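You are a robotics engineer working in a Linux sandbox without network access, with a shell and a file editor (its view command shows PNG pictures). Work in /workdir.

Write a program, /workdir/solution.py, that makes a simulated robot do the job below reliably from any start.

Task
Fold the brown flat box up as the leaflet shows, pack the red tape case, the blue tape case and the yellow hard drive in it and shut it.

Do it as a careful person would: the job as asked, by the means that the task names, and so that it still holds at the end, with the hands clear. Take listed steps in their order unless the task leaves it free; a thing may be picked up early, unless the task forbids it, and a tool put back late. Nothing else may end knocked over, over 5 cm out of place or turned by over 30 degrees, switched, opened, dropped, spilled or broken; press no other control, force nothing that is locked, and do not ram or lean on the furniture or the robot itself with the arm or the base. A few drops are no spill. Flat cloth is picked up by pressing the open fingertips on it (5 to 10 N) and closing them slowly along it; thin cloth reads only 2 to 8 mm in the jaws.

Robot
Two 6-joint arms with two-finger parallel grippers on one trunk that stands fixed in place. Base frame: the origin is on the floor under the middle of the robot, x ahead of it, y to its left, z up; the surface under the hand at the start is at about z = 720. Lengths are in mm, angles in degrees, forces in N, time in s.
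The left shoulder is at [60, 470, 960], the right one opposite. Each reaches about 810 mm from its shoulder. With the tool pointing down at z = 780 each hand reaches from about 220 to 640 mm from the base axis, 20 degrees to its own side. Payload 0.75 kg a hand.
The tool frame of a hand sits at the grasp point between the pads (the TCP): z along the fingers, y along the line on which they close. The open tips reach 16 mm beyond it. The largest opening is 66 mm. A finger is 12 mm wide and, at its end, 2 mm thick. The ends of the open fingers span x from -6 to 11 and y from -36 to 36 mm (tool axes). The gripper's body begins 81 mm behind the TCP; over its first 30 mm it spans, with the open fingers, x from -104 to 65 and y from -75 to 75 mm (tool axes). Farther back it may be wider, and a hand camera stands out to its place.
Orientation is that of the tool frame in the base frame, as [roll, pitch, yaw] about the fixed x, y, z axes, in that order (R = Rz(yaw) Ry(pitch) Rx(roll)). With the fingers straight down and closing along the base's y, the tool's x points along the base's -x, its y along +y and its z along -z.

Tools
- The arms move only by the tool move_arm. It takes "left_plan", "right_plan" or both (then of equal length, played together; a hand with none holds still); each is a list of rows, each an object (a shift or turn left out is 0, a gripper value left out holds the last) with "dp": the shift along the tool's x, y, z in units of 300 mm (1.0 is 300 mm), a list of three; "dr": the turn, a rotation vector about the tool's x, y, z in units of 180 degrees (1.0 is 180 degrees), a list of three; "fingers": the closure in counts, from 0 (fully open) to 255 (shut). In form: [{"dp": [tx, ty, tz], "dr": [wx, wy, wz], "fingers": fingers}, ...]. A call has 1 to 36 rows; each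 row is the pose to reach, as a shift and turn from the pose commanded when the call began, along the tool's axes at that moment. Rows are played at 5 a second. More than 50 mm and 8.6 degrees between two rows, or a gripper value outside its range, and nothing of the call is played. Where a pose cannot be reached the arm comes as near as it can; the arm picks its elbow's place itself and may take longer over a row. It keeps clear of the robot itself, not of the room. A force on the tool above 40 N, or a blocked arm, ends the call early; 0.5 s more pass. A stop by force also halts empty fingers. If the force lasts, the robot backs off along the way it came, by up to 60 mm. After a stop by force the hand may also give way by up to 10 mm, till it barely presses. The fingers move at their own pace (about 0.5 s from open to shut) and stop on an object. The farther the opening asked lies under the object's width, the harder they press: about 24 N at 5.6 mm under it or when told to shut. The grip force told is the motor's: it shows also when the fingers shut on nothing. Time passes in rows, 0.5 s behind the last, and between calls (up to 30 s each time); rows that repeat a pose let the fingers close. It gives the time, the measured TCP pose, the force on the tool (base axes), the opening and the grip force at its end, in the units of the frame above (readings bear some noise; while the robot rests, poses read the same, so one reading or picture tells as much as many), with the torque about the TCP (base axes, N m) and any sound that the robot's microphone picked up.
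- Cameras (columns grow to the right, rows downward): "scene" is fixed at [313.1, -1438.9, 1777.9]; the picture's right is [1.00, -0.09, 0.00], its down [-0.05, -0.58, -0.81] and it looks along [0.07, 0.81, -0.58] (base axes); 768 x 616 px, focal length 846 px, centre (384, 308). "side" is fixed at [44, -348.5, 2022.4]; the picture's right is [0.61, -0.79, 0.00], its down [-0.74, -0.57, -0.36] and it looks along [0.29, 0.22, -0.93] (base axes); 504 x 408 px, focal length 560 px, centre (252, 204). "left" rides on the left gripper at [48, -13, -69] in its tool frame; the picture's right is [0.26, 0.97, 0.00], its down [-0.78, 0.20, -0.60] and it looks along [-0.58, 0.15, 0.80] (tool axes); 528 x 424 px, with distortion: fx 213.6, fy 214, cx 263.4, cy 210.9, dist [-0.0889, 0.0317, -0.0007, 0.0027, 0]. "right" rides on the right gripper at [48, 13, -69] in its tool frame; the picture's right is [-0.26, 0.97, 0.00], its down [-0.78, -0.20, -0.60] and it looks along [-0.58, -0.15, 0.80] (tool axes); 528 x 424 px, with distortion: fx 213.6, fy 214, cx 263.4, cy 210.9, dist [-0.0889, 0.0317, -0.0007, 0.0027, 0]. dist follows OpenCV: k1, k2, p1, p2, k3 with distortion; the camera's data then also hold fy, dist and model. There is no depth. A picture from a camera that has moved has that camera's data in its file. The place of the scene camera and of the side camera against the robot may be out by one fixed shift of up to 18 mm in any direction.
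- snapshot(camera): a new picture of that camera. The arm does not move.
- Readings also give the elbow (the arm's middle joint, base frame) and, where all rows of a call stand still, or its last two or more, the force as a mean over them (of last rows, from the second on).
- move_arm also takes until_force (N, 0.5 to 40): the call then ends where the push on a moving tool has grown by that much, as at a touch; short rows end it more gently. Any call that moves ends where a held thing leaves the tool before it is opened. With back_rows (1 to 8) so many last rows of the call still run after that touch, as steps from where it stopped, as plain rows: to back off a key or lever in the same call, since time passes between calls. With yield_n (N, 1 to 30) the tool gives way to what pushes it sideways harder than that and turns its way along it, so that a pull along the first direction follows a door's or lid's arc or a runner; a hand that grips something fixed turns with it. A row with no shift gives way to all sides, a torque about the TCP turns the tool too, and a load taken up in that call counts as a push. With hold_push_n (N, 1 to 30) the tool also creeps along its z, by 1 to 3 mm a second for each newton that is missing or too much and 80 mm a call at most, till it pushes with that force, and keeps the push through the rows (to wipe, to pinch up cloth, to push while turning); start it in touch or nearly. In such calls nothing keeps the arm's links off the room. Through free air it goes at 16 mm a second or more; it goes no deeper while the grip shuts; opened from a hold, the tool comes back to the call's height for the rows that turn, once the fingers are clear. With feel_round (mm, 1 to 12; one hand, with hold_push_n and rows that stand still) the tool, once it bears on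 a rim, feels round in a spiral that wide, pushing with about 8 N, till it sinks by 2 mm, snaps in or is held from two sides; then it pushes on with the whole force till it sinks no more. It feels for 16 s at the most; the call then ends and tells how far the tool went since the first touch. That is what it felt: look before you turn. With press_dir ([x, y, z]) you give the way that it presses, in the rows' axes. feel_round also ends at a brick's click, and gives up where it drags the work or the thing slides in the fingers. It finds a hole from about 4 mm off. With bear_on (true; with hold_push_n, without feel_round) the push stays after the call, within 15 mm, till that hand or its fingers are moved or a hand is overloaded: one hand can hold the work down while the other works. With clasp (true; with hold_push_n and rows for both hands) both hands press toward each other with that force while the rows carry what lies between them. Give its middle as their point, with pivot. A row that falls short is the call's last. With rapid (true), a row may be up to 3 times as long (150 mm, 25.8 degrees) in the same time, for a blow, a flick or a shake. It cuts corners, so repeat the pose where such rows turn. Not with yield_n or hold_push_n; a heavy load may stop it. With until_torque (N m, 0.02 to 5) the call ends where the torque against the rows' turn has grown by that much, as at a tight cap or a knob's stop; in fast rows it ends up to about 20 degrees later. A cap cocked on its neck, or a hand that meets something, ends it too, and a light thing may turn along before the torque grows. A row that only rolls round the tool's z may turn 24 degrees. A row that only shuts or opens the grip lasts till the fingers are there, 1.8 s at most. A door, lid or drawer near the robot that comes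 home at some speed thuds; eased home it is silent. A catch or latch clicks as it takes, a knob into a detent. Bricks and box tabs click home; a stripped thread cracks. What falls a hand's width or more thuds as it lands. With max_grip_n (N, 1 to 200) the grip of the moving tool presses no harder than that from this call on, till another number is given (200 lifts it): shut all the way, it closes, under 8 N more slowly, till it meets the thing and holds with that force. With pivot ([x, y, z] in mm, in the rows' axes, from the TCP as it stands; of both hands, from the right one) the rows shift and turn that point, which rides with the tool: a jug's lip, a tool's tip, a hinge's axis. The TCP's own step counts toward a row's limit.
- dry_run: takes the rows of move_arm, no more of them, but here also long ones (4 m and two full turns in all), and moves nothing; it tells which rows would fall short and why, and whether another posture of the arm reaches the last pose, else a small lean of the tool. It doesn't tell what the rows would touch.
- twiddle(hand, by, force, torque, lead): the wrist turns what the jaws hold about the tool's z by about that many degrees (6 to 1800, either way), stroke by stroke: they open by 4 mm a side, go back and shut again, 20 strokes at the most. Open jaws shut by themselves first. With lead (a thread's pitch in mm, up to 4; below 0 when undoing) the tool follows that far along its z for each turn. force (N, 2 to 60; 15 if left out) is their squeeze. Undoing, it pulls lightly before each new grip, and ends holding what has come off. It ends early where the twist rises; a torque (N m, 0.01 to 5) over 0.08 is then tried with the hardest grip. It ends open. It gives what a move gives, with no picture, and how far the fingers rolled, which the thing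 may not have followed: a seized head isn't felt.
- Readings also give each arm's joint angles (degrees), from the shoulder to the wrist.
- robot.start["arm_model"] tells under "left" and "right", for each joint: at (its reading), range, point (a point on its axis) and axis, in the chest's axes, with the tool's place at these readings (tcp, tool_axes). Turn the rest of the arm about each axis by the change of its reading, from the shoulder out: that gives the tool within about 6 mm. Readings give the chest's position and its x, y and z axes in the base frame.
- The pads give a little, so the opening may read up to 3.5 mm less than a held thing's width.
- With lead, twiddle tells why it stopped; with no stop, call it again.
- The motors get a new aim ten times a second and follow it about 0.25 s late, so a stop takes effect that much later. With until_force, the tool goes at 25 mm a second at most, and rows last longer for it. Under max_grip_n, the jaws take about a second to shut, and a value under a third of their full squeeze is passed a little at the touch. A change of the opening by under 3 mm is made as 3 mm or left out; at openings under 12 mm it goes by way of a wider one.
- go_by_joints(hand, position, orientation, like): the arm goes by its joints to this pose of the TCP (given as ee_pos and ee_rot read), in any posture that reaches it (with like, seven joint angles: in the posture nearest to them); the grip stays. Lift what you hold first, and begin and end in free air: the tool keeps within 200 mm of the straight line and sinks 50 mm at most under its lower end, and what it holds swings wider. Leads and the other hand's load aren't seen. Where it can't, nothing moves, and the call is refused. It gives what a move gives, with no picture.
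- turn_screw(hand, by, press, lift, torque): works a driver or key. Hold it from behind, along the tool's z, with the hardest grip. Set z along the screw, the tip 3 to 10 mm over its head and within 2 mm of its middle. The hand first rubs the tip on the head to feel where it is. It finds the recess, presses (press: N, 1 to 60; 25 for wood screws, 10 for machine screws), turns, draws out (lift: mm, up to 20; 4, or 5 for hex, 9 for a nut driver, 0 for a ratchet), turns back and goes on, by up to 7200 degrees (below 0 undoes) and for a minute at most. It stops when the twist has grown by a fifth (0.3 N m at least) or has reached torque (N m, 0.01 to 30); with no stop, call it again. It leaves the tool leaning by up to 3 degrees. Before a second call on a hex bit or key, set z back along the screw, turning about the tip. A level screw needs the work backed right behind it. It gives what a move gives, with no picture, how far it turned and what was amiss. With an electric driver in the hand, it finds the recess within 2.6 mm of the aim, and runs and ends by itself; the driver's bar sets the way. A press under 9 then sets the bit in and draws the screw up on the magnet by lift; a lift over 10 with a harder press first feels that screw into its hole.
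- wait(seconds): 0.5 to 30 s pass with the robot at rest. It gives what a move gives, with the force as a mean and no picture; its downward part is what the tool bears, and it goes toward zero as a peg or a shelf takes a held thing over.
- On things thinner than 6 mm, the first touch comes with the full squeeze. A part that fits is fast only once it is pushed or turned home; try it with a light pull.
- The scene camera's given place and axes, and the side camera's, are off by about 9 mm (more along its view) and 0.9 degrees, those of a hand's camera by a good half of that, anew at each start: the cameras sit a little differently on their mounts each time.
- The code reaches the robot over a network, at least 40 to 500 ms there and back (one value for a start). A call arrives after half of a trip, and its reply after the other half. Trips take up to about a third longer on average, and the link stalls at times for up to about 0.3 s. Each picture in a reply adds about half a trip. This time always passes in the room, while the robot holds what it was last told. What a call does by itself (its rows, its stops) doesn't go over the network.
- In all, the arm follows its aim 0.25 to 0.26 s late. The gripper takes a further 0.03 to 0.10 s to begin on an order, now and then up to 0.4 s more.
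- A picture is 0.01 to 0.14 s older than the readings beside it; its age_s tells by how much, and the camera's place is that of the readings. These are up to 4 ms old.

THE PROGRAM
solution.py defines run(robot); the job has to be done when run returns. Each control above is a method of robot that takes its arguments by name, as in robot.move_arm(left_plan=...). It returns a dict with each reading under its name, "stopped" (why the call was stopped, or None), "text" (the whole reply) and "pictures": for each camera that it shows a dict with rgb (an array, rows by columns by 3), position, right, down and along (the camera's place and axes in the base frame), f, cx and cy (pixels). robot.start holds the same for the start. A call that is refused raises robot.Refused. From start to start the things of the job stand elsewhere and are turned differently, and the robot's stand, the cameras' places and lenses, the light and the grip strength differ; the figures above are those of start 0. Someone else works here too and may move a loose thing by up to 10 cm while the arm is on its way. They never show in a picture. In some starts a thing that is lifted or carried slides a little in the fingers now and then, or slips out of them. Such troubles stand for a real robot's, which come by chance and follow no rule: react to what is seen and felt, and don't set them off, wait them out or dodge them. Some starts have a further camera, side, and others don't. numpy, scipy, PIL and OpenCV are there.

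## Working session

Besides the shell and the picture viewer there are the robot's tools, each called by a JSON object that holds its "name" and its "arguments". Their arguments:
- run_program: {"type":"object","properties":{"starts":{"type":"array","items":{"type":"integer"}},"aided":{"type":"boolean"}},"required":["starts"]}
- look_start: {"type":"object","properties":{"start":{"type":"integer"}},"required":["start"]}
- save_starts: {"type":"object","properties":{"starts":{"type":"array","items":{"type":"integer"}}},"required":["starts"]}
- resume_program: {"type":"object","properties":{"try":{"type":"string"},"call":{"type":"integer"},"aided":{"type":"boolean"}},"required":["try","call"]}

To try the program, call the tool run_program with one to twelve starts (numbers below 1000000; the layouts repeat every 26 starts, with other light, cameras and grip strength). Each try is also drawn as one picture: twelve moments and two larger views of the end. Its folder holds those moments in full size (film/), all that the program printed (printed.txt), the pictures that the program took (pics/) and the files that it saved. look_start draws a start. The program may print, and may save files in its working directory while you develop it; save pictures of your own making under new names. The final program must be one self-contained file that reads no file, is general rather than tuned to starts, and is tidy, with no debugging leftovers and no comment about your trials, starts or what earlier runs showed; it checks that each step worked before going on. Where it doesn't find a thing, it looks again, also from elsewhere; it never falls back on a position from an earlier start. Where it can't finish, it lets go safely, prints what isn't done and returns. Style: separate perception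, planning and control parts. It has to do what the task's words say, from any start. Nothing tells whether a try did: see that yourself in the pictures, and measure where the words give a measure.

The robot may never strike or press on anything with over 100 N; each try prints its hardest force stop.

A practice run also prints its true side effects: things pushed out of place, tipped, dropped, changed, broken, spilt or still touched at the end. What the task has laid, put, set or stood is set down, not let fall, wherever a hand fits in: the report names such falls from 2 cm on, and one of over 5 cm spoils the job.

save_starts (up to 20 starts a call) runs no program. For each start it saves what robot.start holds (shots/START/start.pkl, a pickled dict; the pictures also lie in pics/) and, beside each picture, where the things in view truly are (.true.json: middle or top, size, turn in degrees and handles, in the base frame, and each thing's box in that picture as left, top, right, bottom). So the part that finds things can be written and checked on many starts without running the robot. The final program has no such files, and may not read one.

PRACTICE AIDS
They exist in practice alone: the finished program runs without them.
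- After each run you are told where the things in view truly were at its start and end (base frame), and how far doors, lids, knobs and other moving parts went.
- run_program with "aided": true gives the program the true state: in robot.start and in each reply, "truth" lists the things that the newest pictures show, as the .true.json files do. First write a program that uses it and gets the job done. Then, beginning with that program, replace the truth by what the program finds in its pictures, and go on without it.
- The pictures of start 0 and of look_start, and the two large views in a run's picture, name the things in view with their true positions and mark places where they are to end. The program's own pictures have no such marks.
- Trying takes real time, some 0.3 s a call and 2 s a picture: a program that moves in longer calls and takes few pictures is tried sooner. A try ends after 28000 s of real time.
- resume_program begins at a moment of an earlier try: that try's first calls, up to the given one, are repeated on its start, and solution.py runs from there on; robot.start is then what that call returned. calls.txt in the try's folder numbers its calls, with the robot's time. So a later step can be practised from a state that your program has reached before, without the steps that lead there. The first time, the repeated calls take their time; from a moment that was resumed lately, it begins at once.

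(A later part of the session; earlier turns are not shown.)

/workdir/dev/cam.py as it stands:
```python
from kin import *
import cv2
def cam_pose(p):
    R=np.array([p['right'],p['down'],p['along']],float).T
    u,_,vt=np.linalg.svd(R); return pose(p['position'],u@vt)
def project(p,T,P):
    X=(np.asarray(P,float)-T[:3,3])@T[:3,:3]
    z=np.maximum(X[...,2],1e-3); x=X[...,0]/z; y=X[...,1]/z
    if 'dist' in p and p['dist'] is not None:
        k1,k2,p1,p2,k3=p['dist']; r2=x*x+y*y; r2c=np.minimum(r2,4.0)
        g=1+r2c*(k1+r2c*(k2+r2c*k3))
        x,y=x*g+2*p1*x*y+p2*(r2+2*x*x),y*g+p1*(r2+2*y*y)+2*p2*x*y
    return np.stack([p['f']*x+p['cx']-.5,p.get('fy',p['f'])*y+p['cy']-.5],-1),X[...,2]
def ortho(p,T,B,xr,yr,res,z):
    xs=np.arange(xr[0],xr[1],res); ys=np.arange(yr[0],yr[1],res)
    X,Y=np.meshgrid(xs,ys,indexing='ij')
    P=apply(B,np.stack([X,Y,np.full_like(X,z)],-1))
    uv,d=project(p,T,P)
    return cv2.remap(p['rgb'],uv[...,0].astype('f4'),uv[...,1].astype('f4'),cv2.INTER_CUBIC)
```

```bash
cd /workdir/dev; cat ctl.py calib.py exp.py
```

```text
from cam import *
SAG=np.array([0,1.25,.5,0,0,0.]); FRICTION=np.array([.15,1.0,.3,.15,.22,.2])
TIP=16.0
STIFF=np.array([3.,4.2,3.3,1.0,1.85,.6])
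def slerp(A,B,t):
    return pose(A[:3,3]+(B[:3,3]-A[:3,3])*t,A[:3,:3]@from_rotvec(rotvec(A[:3,:3].T@B[:3,:3])*t))
def gap(A,B): return np.linalg.norm(A[:3,3]-B[:3,3]),np.linalg.norm(rotvec(A[:3,:3].T@B[:3,:3]))
def densify(start,way,step=30.,turn=6.):
    out=[]
    for T in way:
        d,a=gap(start,T);n=max(1,int(np.ceil(max(d/step,a/turn))))
        out+=[slerp(start,T,k/n) for k in range(1,n+1)];start=T
    return out
def unit(v): v=np.asarray(v,float);return v/np.linalg.norm(v)
def frame(z,y):
    z=unit(z);y=unit(np.asarray(y,float)-z*(z@y));return np.c_[np.cross(y,z),y,z]
def at_tip(p,R,y=0.,back=0.):
    return pose(np.asarray(p,float)-R@np.array([2.5,y,TIP-back]),R)
def counts(gap_mm): return int(round(np.clip(255*(1-gap_mm/66.),0,255)))
class Arm:
    push=np.zeros(3);load=np.zeros(6)
    def __init__(s,side,r):
        s.side=side;s.offset=np.zeros(6);s.dir=np.zeros(6);s.fingers=0;s.q=joints(r,side);s.read(r);s.cmd=read_pose(r,side);s.aim=s.q.copy()
    def read(s,r):
        q=joints(r,s.side);qq=ik(s.side,read_pose(r,s.side),q)
        s.q=qq if qq is not None and np.abs(qq-q).max()<.6 else q
        s.force=np.array(r.get(s.side+'_mean force',r[s.side+'_contact_force']));s.gap=r[s.side+'_finger_gap'];s.grip=r[s.side+'_grasp_force']
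    @property
    def T(s): return fk(s.side,s.q+s.offset)
    @property
    def goal(s): return fk(s.side,s.aim+s.offset)
    def tip(s,y=0): return apply(s.T,[2.5,y,TIP])
    def commands(s,poses,push=None):
        out=[];p0=s.push;s.push=p0 if push is None else np.asarray(push,float)
        for i,T in enumerate(poses):
            q=ik(s.side,T,s.aim+s.offset)
            if q is None: raise ValueError('out of reach %s %s'%(s.side,T[:3,3]))
            q=q-s.offset
            if (q<LIMITS[:,0]+1).any() or (q>LIMITS[:,1]-1).any(): raise ValueError('joint limit %s %s'%(s.side,q))
            F=p0+(s.push-p0)*(i+1)/len(poses);load=jacobian(s.side,q,[2.5,0,TIP])[:3].T@F*np.degrees(1e-3)/STIFF
            s.dir=np.clip(s.dir+(q+load-s.aim-s.load)/.15,-1,1);s.aim=q;s.load=load
            out.append(fk(s.side,q+load-SAG+FRICTION*s.dir))
        return out
class Rig:
    def __init__(s,robot):
        s.robot=robot;s.calls=0;s.arm={k:Arm(k,robot.start) for k in SIGN};s.last=robot.start;s.log=[]
    def call(s,name,**kw):
        r=getattr(s.robot,name)(**kw);s.calls+=1
        if 'left_ee_pos' in r:
            s.last=r;s.t=r['t']
            for a in s.arm.values(): a.read(r)
            s.log.append((s.calls,{k:(ik(k,a.cmd,a.q),a.q.copy(),a.force.copy(),r[k+'_torque']) for k,a in s.arm.items()}))
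        if r.get('stopped'): print('STOP',s.calls,r['stopped'][:300])
        for l in r['text'].split('\n'):
            if l and not l.startswith(('t:','left_','right_','chest','left joints','right joints','taken','stopped','stops so far')): print('TEXT',s.calls,l[:200])
        if 'out of reach' in r['text'] and name=='move_arm': raise RuntimeError('fell short')
        return r
    def jump(s,side,T,q=None):
        a=s.arm[side];q=(ik(side,T) if q is None else q)-a.offset;a.dir=np.sign(q-a.q);a.aim=q;a.push=np.zeros(3);a.load=np.zeros(6)
        qc=q-SAG+FRICTION*a.dir;a.cmd=fk(side,qc)
        return s.call('go_by_joints',hand=side,position=list(a.cmd[:3,3]),orientation=list(rpy(a.cmd[:3,:3])),like=list(np.insert(qc,2,0)))
    def play(s,cmds,fingers=None,**kw):
        """cmds: side -> commanded poses; fingers: side -> counts (one, or one a row)."""
        fingers=fingers or {};n=max(len(c) for c in cmds.values());rows=[];prev={k:s.arm[k].cmd for k in cmds}
        for i in range(n):
            now={k:c[min(i,len(c)-1)] for k,c in cmds.items()}
            m=max(1,*(int(np.ceil(max(gap(prev[k],now[k])[0]/48,gap(prev[k],now[k])[1]/8.3))) for k in cmds))
            f={k:int(v if np.isscalar(v) else v[min(i,len(v)-1)]) for k,v in fingers.items() if v is not None}
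            rows+=[({k:slerp(prev[k],now[k],j/m) for k in cmds},f) for j in range(1,m+1)];prev=now
        for i in range(0,len(rows),36):
            part=rows[i:i+36];args={}
            for k in cmds:
                a=s.arm[k];plan=[]
                for T,f in part:
                    D=inv(a.cmd)@T[k];row={'dp':list(D[:3,3]/300),'dr':list(rotvec(D[:3,:3])/180)}
                    if k in f: row['fingers']=a.fingers=f[k]
                    plan.append(row)
                args[k+'_plan']=plan;a.cmd=part[-1][0][k]
            r=s.call('move_arm',**args,**kw)
            if r['stopped']:
                for k in cmds:
                    a=s.arm[k];a.cmd=fk(k,a.q);a.aim=a.q.copy();a.push=np.zeros(3);a.load=np.zeros(6)
                return r
        return r
    def move(s,side,way,fingers=None,step=30.,turn=6.,hold=0,push=None,**kw):
        a=s.arm[side]
        if isinstance(way,np.ndarray): way=[way]
        c=a.commands(densify(a.goal,way,step,turn),push)
        return s.play({side:c+[c[-1]]*hold},{side:fingers},**kw)
    def grip(s,side,fingers,rows=3,**kw):
        return s.play({side:[s.arm[side].cmd]*rows},{side:fingers},**kw)
    def settle(s,side,tol=1.5,tries=3):
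        a=s.arm[side]
        for _ in range(tries):
            if np.linalg.norm(apply(a.T,[0,0,TIP])-apply(a.goal,[0,0,TIP]))<tol: return
            e=a.aim-a.q;e[np.abs(e)<.08]=0
            qc=ik(side,a.cmd,a.q);back=e*a.dir<0
            qc=qc+e;qc[back]=(a.aim+a.load-SAG+.8*FRICTION*np.sign(e))[back];a.dir[e!=0]=np.sign(e)[e!=0]
            s.play({side:[fk(side,qc)]})
    def look(s,camera):
        r=s.call('snapshot',camera=camera);s.truth=r.get('truth');return r['pictures'][camera]
from see import *
from ctl import *
from clear import *
class Calibration:
    """Joint offsets and camera mounts, fitted to pictures of the flat blank."""
    def __init__(s,start):
        s.mount={k:inv(read_pose(start,k))@cam_pose(start['pictures'][k]) for k in SIGN}
        for k in SIGN: s.mount[k][:3,3]=[48,13*SIGN[k],-69]
        s.mount.update({k:cam_pose(p) for k,p in start['pictures'].items() if k not in SIGN})
        s.shift={k:np.zeros(6) for k in s.mount};s.offset={k:np.zeros(6) for k in SIGN};s.seen=[];s.places=[]
    def camera(s,name,q=None,offset=None,shift=None):
        T=s.mount[name]@delta(s.shift[name] if shift is None else shift)
        return fk(name,q+(s.offset[name] if offset is None else offset))@T if name in SIGN else T
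    def add(s,name,q,T,H):
        C=np.linalg.inv(H+1e-6*np.eye(6))+np.diag(np.repeat([.5,.1] if name in SIGN else [.3,.02],3)**2)
        s.seen.append((name,q,T,np.linalg.cholesky(np.linalg.inv(C)).T,len(s.places)-1))
    def solve(s):
        names=list(s.mount);n=len(names)
        def split(x): return dict(zip(names,x[:6*n].reshape(-1,6))),dict(zip(SIGN,x[6*n:6*n+12].reshape(2,6))),x[6*n+12:].reshape(-1,3)
        spread=np.concatenate([np.repeat([3.5,.35] if k in SIGN else [12,.7],3) for k in names]+[np.full(12,1.5)])
        def res(x):
            shift,offset,places=split(x)
            return np.concatenate([x[:len(spread)]/spread]+[W@twist(inv(box_pose(*places[i])@T)@s.camera(k,q,offset.get(k),shift[k])) for k,q,T,W,i in s.seen])
        x=np.concatenate([s.shift[k] for k in names]+[s.offset[k] for k in SIGN]+s.places)
        r=least_squares(res,x,loss='soft_l1',f_scale=2.)
        s.shift,s.offset,places=split(r.x);s.places=list(places)
        return np.sqrt((r.fun[len(spread):].reshape(-1,6)**2).mean(1))
def survey_poses(side,cal,B,count,other):
    rng=np.random.default_rng(1);found=[];DOWN=np.diag([-1.,1,-1]);p=other
    for _ in range(1500):
        pos=[rng.uniform(300,450),B[1,3]+SIGN[side]*-rng.uniform(-60,220),rng.uniform(850,940)]
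        R=from_rotvec([SIGN[side]*rng.uniform(-15,50),rng.uniform(-25,15),0])@rz(rng.uniform(-90,90))@DOWN
        q=reachable(side,pose(pos,R),12.)
        if q is None or q[4]<20 or abs(q[3])>80: continue
        P,r=arm_points(side,q,66)
        if P[:,0].max()>560 or (block_distance(P,*STAND)-r).min()<30: continue
        uv,z=project(p,inv(B)@cal.camera(side,q),EDGE_P)
        n=(in_view(p,uv,z,15)&(uv[:,1]<190+110*(abs(uv[:,0]-263)<70))).sum()
        found.append((n,q))
        if len(found)>300: break
    found.sort(key=lambda f:-f[0]);Q=np.array([q for n,q in found[:max(len(found)//3,count)]]);w=np.array([2,2,2,1.5,1.5,1]);chosen=[Q[0]]
    while len(chosen)<count: chosen.append(Q[np.min([np.linalg.norm((Q-c)*w,axis=1) for c in chosen],0).argmax()])
    return sorted(chosen,key=lambda q:q[5])
PARK={k:pose([300,-SIGN[k]*400,1000],np.diag([-1.,1,-1])) for k in SIGN}
def calibrate(rig,start,count=7):
    cal=Calibration(start);x,y,yaw,sc=find_blank([(p,cam_pose(p)) for p in start['pictures'].values()]);cal.places.append(np.array([x,y,yaw],float))
    def take(name,p=None):
        p=p or rig.look(name);q=rig.arm[name].q.copy() if name in SIGN else None
        T,H,n=Picture(p).fit_blank(inv(box_pose(*cal.places[-1]))@cal.camera(name,q))
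        if n>50: cal.add(name,q,T,H);cal.solve()
        return n
    take('right',start['pictures']['right'])
    rig.jump('right',PARK['right'])
    for side in ('left','right'):
        ns=[]
        for q in survey_poses(side,cal,box_pose(*cal.places[-1]),count,start['pictures'][side]):
            rig.jump(side,fk(side,q),q);ns.append(take(side))
        print(side,ns)
        if side=='left':
            rig.jump(side,PARK[side]);print([take(k) for k in cal.mount if k not in SIGN])
    print('res',cal.solve().round(1));print('place',cal.places,'\noffset',cal.offset,'\nshift',cal.shift)
    for k in SIGN: rig.arm[k].offset=cal.offset[k]
    return cal
from calib import *
import pickle,sys,traceback
np.set_printoptions(precision=1,suppress=True,linewidth=220)
DOWN=np.diag([-1.,1,-1])
def truth(rig,r=None):
    return {t['name'].replace('brown flat box ','').replace('brown flat ',''):t for t in (r or rig.last)['truth']}
def report(rig,tag,side=None,B=None):
    T=truth(rig);b=T.get('box',{})
    s=' '.join('%s=%.0f'%(n,t['now']) for n,t in T.items() if 'now' in t and abs(t['now'])>=2.5)
    out='%d %s | box %s %s t%s | %s'%(rig.calls,tag,[int(v) for v in b.get('centre',[])],b.get('yaw'),b.get('tilt'),s)
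    for k in ([side] if isinstance(side,str) else side or []):
        a=rig.arm[k];f=lambda T:apply(inv(B)@T,[2.5,0,TIP])
        out+=' | %s tip %s err %s rot %s F %s gap %.1f/%.0f'%(k[0],f(a.T),f(a.T)-f(a.goal),rotvec(a.goal[:3,:3].T@a.T[:3,:3]),a.force,a.gap,a.grip)
    print(out)
def save(rig,name,**kw):
    r=rig.robot;rig.robot=None;pickle.dump((rig,kw),open(name+'.pkl','wb'));rig.robot=r;print('saved',name,'at call',rig.calls)
def load(robot,path):
    rig,kw=pickle.load(open('/workdir/runs/'+path+'.pkl','rb'));rig.robot=robot;return rig,kw
def rig20(robot):
    rig=Rig(robot);rig.arm['right'].offset=np.array([-.71,-.36,.08,1.81,1.0,-1.1]);rig.arm['left'].offset=np.array([.51,0,-.25,-.37,.03,-1.82])
    return rig,pose([403.3,-31.6,720],rz(-179.1))

def pick(side,T):
    """the half turn about z that keeps the wrist nearer its middle"""
    U=T@pose([5,0,0],rz(180));qs=[ik(side,X) for X in (T,U)]
    if qs[0] is None: raise ValueError('reach')
    return T[:3,:3] if abs(qs[0][5])<abs(qs[1][5]) else U[:3,:3]
def guard(main):
    def run(robot):
        try: main(robot)
        except Exception: traceback.print_exc(file=sys.stdout)
        print(' '*3000)
    return run

def span(B,a,b,flip,lean=0.):
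    """tool pose with its fingertips at a and b (box frame)"""
    a,b=np.array(a,float),np.array(b,float);y=unit(b-a);z=unit(np.array([0,0,-1.])+y*y[2])
    return B@at_tip((a+b)/2,frame(z,y*flip)@ry(lean))
def best_flip(side,f):
    return min((1,-1),key=lambda s:abs(ik(side,f(s))[5]))
def on_panel(B,angles,name,point,toward,flip=1,tilt=0.,lean=0.):
    """tool gripping a panel by its faces, tips at the flat-blank point, pointing along 'toward' (flat-blank direction)"""
    F=B@panel_frames(angles)[name]
    return F@at_tip([point[0],point[1],CARD/2],frame([toward[0],toward[1],0],[0,0,flip])@rx(tilt*flip)@ry(lean))
up=lambda T,h:pose([0,0,h])@T
def relocate(rig,cal,B,side='right'):
    p=rig.look(side);C=cal.camera(side,rig.arm[side].q);pic=Picture(p);x=np.array([B[0,3],B[1,3],rpy(B[:3,:3])[2]])
    for reach in (25,12,5,3):
        m,n,g=pic.outline(inv(box_pose(*x))@C,EDGE_P,EDGE_N,reach)
        x=least_squares(lambda x:((project(p,inv(box_pose(*x))@C,EDGE_P[g])[0]-m[g])*n[g]).sum(1),x,loss='cauchy',f_scale=reach/5).x
    return box_pose(*x)
def now(rig,name):
    return truth(rig).get(name,{}).get('now',np.nan)

NAMES={'right side':'sideR','left side':'sideL','right front ear':'fearR','left front ear':'fearL','right back ear':'bearR','left back ear':'bearL','front wall':'front','wall top':'top','inner wall':'inner','back wall':'back','lid':'lid','lid flap':'tuck','right lid wing':'wingR','left lid wing':'wingL'}
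KNOWN={}
def truth(rig,r=None):
    r=r or rig.last
    for t in r.get('truth') or []:
        n=t['name'].replace('brown flat box ','').replace('brown flat ','');KNOWN[NAMES.get(n,n)]=t
    return {NAMES.get(n,n):t for t in r.get('truth') or [] for n in [t['name'].replace('brown flat box ','').replace('brown flat ','')]}
def true_angles(rig): truth(rig);return {n:KNOWN[n]['now'] for n in HINGES if n in KNOWN}
def hinge_mid(n):
    _,pt,ax,poly=PANELS[n];poly=np.array(poly,float);ax=np.abs(ax);on=poly[np.abs((poly-pt)@ax[::-1])<1]@ax
    return np.r_[np.array(pt)*ax[::-1]+ax*(on.max()+on.min())/2,1.5]
def true_box(rig,cam='side'):
    if cam: rig.look(cam);T=truth(rig,{'truth':rig.truth})
    else: T=truth(rig)
    b=T['box'];x=np.array([*b['centre'][:2],b['yaw']]);F=panel_frames({n:KNOWN[n]['now'] for n in HINGES if n in KNOWN})
    ns=[n for n in HINGES if 'pivot' in T.get(n,{}) and 'wing' not in n and 'ear' not in n]
    if len(ns)>2:
        P=np.array([apply(F[n],hinge_mid(n)) for n in ns]+[[0,0,1.5]]);Q=np.array([T[n]['pivot'] for n in ns]+[b['centre']])
        x=least_squares(lambda x:(apply(box_pose(*x),P)-Q)[:,:2].ravel(),x).x
    return box_pose(*x)
def now(rig,name): return true_angles(rig).get(name,np.nan)
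```

```bash
cd /workdir/dev; cat skills.py see.py; cat ../solution.py
```

```text
from exp import *
def crease_frame(B,name,along=0.):
    """Frame on a crease at table level: x out over the flap, y along the crease, z up."""
    _,point,axis,_=PANELS[name];y=-np.array([axis[0],axis[1],0.]);x=np.cross(y,[0,0,1])
    return B@pose(np.array([point[0],point[1],0.])+np.abs(y)*along,np.c_[x,y,[0,0,1.]])
def jaws(C,inner,tilt,gap,flip,lean=0.):
    """Tool pose with its inner fingertip at (x, z) of a crease frame, its body tilted inward."""
    c,s=np.cos(np.radians(tilt)),np.sin(np.radians(tilt));y=np.array([c,0,s])
    mid=np.array([inner[0],0,inner[1]+6*abs(np.sin(np.radians(lean)))])+y*gap/2
    return C@at_tip(mid,frame([s,0,-c],y*flip)@ry(lean*flip))
def between(C,a,b,flip,lean=0.):
    d=np.subtract(b,a);return jaws(C,a,np.degrees(np.arctan2(d[1],d[0])),np.hypot(*d),flip,lean)
def arc(r,angle,out=0.):
    """Point of a flap at radius r, lying 'out' beyond its middle plane on the outer side."""
    c,s=np.cos(np.radians(angle)),np.sin(np.radians(angle));return np.array([r*c+out*s,CARD/2+r*s-out*c])
def land(rig,side,T,gap,press,height=55):
    rig.move(side,up(T,height),fingers=counts(gap),max_grip_n=200);rig.move(side,up(T,8),step=20);rig.settle(side)
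    rig.move(side,[up(T,4),T],step=3)
    if press: rig.move(side,[T]*2,push=[0,0,-press])
def lift_flap(rig,side,C,L,flip,lean=0.,D=10.,top=44,squeeze=10,press=13):
    A=rig.arm[side];a=np.array([-D,CARD]);land(rig,side,between(C,a,[L+5,0],flip,lean),L+5+D,press)
    rig.grip(side,255,rows=4,max_grip_n=squeeze);report(rig,'shut',side,C)
    a[0]=L-A.gap;C=C@pose([apply(inv(C)@A.T,[2.5,0,TIP])[0]+A.gap/2-L,0,0])
    rig.move(side,[between(C,a,arc(L,th,1.5),flip,lean) for th in np.linspace(0,top,12)[1:]],turn=5,push=[0,0,-press-4],hold=8);report(rig,'roll',side,C)
    return C,a
def set_down_flap(rig,side,C,a,L,flip,lean=0.,top=44,rest=19):
    A=rig.arm[side]
    rig.move(side,[between(C,a,arc(L,th,1.5),flip,lean) for th in np.linspace(top,rest,5)[1:]],turn=6,push=[0,0,-6])
    rig.move(side,up(A.goal,12),fingers=counts(min(A.gap+12,66)),push=[0,0,0],max_grip_n=200);rig.move(side,up(A.goal,45));report(rig,'rest',side,C)
def stand_flap(rig,side,C,L,rest,flip,lean=0.,over=35,squeeze=20,hold=4):
    A=rig.arm[side];e=arc(L,rest,1.5);gap=e[0]+12;z=CARD+.5
    land(rig,side,jaws(C,[-5,z],0,gap,flip,lean),gap,0)
    rig.grip(side,255,rows=3,max_grip_n=200);report(rig,'shut',side,C)
    h=e[1]-z;way=[]
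    for th in np.linspace(rest,90,14)[1:]:
        e=arc(L,th,1.5);g=h/np.tan(np.radians(th))+3;way.append(jaws(C,[e[0]-g,e[1]-h-2],0,g,flip,lean))
    rig.move(side,way,hold=1);report(rig,'stood',side,C)
    T=A.goal;H=lambda t:C@pose([0,0,1.5],ry(-t))@pose([0,0,-1.5])@inv(C)@T
    rig.move(side,[H(t) for t in np.linspace(0,over,7)[1:]],turn=6,push=[0,0,-4],hold=hold,max_grip_n=200);report(rig,'over',side,C)
    rig.move(side,[H(t) for t in np.linspace(over,-8,7)[1:]],turn=8,push=[0,0,0])
    rig.move(side,up(A.goal,2),fingers=counts(40),hold=1);rig.move(side,up(A.goal,45));report(rig,'rest',side,C)
def flatten_flap(rig,side,C,L,rest,flip,lean=0.,end=165,press=16,hold=10):
    A=rig.arm[side];e=arc(L,rest,1.5);D=min(L+5,61-e[0]);a=np.array([-D,CARD]);r=min(L-12,D-14)
    land(rig,side,jaws(C,a,0,65,flip,lean),65,press)
    b0=np.array([e[0]+2,CARD]);B=[b0+(arc(r,100,1.5)-b0)*t for t in np.linspace(0,1,7)[1:]]+[arc(r,th,1.5) for th in np.linspace(100,end,10)[1:]]
    G=[np.hypot(*(b-a)) for b in B]
    rig.move(side,[between(C,a,b,flip,lean) for b in B],fingers=[counts(g-2.5) for g in G],turn=9,hold=hold);report(rig,'flat',side,C)
    rig.move(side,[between(C,a,b,flip,lean) for b in B[::-2]][:5],fingers=[counts(g) for g in G[::-2]][:5],turn=9,push=[0,0,-8]);report(rig,'back',side,C)
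    rig.move(side,up(A.goal,12),fingers=counts(62),push=[0,0,0]);rig.move(side,up(A.goal,45));report(rig,'rest',side,C)
from box import *
from scipy.optimize import least_squares
from scipy.ndimage import map_coordinates
EDGE_P,EDGE_N=blank_edge()
def delta(x): return pose(x[:3],from_rotvec(x[3:6]))
def twist(T): return np.r_[T[:3,3],rotvec(T[:3,:3])]
def cardness(rgb):
    rgb=rgb.astype('f4');r,g,b=rgb[...,0],rgb[...,1],rgb[...,2]
    warm=np.clip(((r-b)/(r+30)-.13)/.12,0,1)*np.clip(((g-b)/np.maximum(r-b,1)-.25)/.15,0,1)
    return warm*np.clip((r-50)/50,0,1)
def in_view(p,uv,z,m=0):
    h,w=p['rgb'].shape[:2];return (z>15)&(uv[...,0]>=m)&(uv[...,0]<w-m)&(uv[...,1]>=m)&(uv[...,1]<h-m)
def find_blank(views,res=5.):
    """Coarse place of the flat blank from (picture, camera pose) pairs: x, y, yaw, score."""
    xs=np.arange(-100,1050,res);ys=np.arange(-850,650,res);X,Y=np.meshgrid(xs,ys,indexing='ij')
    G=np.stack([X,Y,np.full_like(X,TABLE+CARD)],-1);total=np.zeros(X.shape,'f4');weight=np.zeros(X.shape,'f4')
    for p,T in views:
        uv,z=project(p,T,G);rgb=cv2.remap(cv2.blur(p['rgb'],(3,3)),uv[...,0].astype('f4'),uv[...,1].astype('f4'),cv2.INTER_LINEAR)
        w=in_view(p,uv,z)*np.where(rgb.max(2)<45,.25,1.)
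        total+=w*(2*cardness(rgb)-1);weight+=w
    score=(total/np.maximum(weight,1)).astype('f4')
    k=np.arange(-66,67)*res;K=np.stack([*np.meshgrid(k,k,indexing='ij'),np.zeros((133,133))],-1);best=(-9,)
    for yaw in range(0,360,4):
        m=on_blank(K@rz(yaw)).astype('u1');ring=cv2.dilate(m,np.ones((11,11),'u1'))-m
        c=cv2.filter2D(score,-1,(m/m.sum()-ring/ring.sum()).astype('f4'),borderType=cv2.BORDER_CONSTANT)
        i,j=np.unravel_index(c.argmax(),c.shape)
        if c[i,j]>best[0]: best=(float(c[i,j]),xs[i],ys[j],yaw)
    return best[1],best[2],best[3],best[0]
class Picture:
    def __init__(s,p):
        s.p=p;rgb=cv2.GaussianBlur(p['rgb'].astype('f4'),(0,0),.8)
        s.lum=.6*rgb[...,0]+.4*rgb[...,1];s.warm=(rgb[...,0]-rgb[...,2])/(rgb.sum(2)+30)
    def outline(s,T,P,N,reach):
        """Where the bright card ends near the points P, searched along their normals in the picture."""
        uv,z=project(s.p,T,P);t=project(s.p,T,P+np.cross([0,0,1],N))[0]-uv
        n=np.c_[t[:,1],-t[:,0]]/(np.linalg.norm(t,axis=1)[:,None]+1e-9);n*=np.sign(((project(s.p,T,P+N)[0]-uv)*n).sum(1))[:,None]
        k=np.arange(-reach,reach+.01,.5);Q=uv[:,None]+k[None,:,None]*n[:,None]
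        f=lambda im,o:map_coordinates(im,[Q[...,1]+o*n[:,None,1],Q[...,0]+o*n[:,None,0]],order=1,mode='nearest')
        g=f(s.lum,-.75)-f(s.lum,.75);a,b=f(s.lum,-3),f(s.lum,3.5)
        ok=(f(s.warm,-3)>.06)&(b>.13*a)&(b<.75*a)
        i=np.clip((g*ok).argmax(1),1,len(k)-2);r=np.arange(len(P));g0,g1,g2=g[r,i-1],g[r,i],g[r,i+1]
        sub=np.clip((g0-g2)/(2*np.minimum(g0-2*g1+g2,-1e-6)),-1,1)*.5
        return uv+(k[i]+sub)[:,None]*n,n,ok[r,i]&(g1>10)&in_view(s.p,uv,z,6)
    def fit_blank(s,T,reaches=(30,20,12,6,3,2.5),slack=(30,5)):
        """Camera pose in the blank's frame, its information matrix and the number of outline points that agree."""
        T0=T;prior=1/np.repeat(slack,3)
        for reach in reaches:
            m,n,g=s.outline(T,EDGE_P,EDGE_N,reach)
            if g.sum()<20: return T,np.zeros((6,6)),0
            res=lambda x:((project(s.p,T@delta(x),EDGE_P[g])[0]-m[g])*n[g]).sum(1)
            for _ in range(4):
                r=res(np.zeros(6));J=np.array([res(d)-r for d in np.eye(6)*1e-3]).T*1e3
                w=1/(1+(r/(reach/5))**2)/(reach/5)**2;H=J.T@(J*w[:,None])
                T=T@delta(-np.linalg.solve(H+np.diag(prior**2),J.T@(w*r)+prior**2*twist(inv(T0)@T)))
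        return T,H/8,int((np.abs(res(np.zeros(6)))<.8).sum())
import sys; sys.path.insert(0,'/workdir/dev')
from e6 import *
@guard
def run(robot):
    rig,kw=load(robot,'016_start17/sideR');cal=kw['cal'];R='right';L='left';A=rig.arm[R]
    B=true_box(rig);p=apply(B,[0,0,3]);T=hold(rig,R,p,stick(R,p,0),15);report(rig,'hold',R,B)
    rig.move(R,pose([372-B[0,3],-92-B[1,3],0])@T,step=10,push=[-5,-2,-15]);rig.move(R,[A.goal]*2,push=[0,0,0]);rig.move(R,up(A.goal,70));report(rig,'dragged',R,B)
    name,Ln,along='sideL',43.5,40;cf=lambda:crease_frame(true_box(rig),name,along)
    C=cf();flip=best_flip(R,lambda s:jaws(C,[0,3],0,50,s));rig.jump(R,up(jaws(C,[0,3],0,50,flip),90))
    C,a=lift_flap(rig,R,C,Ln,flip);set_down_flap(rig,R,C,a,Ln,flip)
    stand_flap(rig,R,cf(),Ln,now(rig,name),flip)
    flatten_flap(rig,R,cf(),Ln,now(rig,name),flip)
    save(rig,name,cal=cal)
    B=true_box(rig);p=apply(B,[0,-150,3]);hold(rig,L,p,stick(L,p,20),15);report(rig,'hold',L,B)
    rig.jump(R,at_tip(apply(B,[0,0,90]),stick(R,p,10)))
    for name in ('fearR','bearR','fearL','bearL'): sweep_ear(rig,R,B,name,stick(R,ear_axes(B,name)[0],25 if name[-1]=='L' else 0))
    rig.move(L,up(rig.arm[L].goal,90),push=[0,0,0]);true_box(rig);report(rig,'ears')
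    save(rig,'ears',cal=cal)
```

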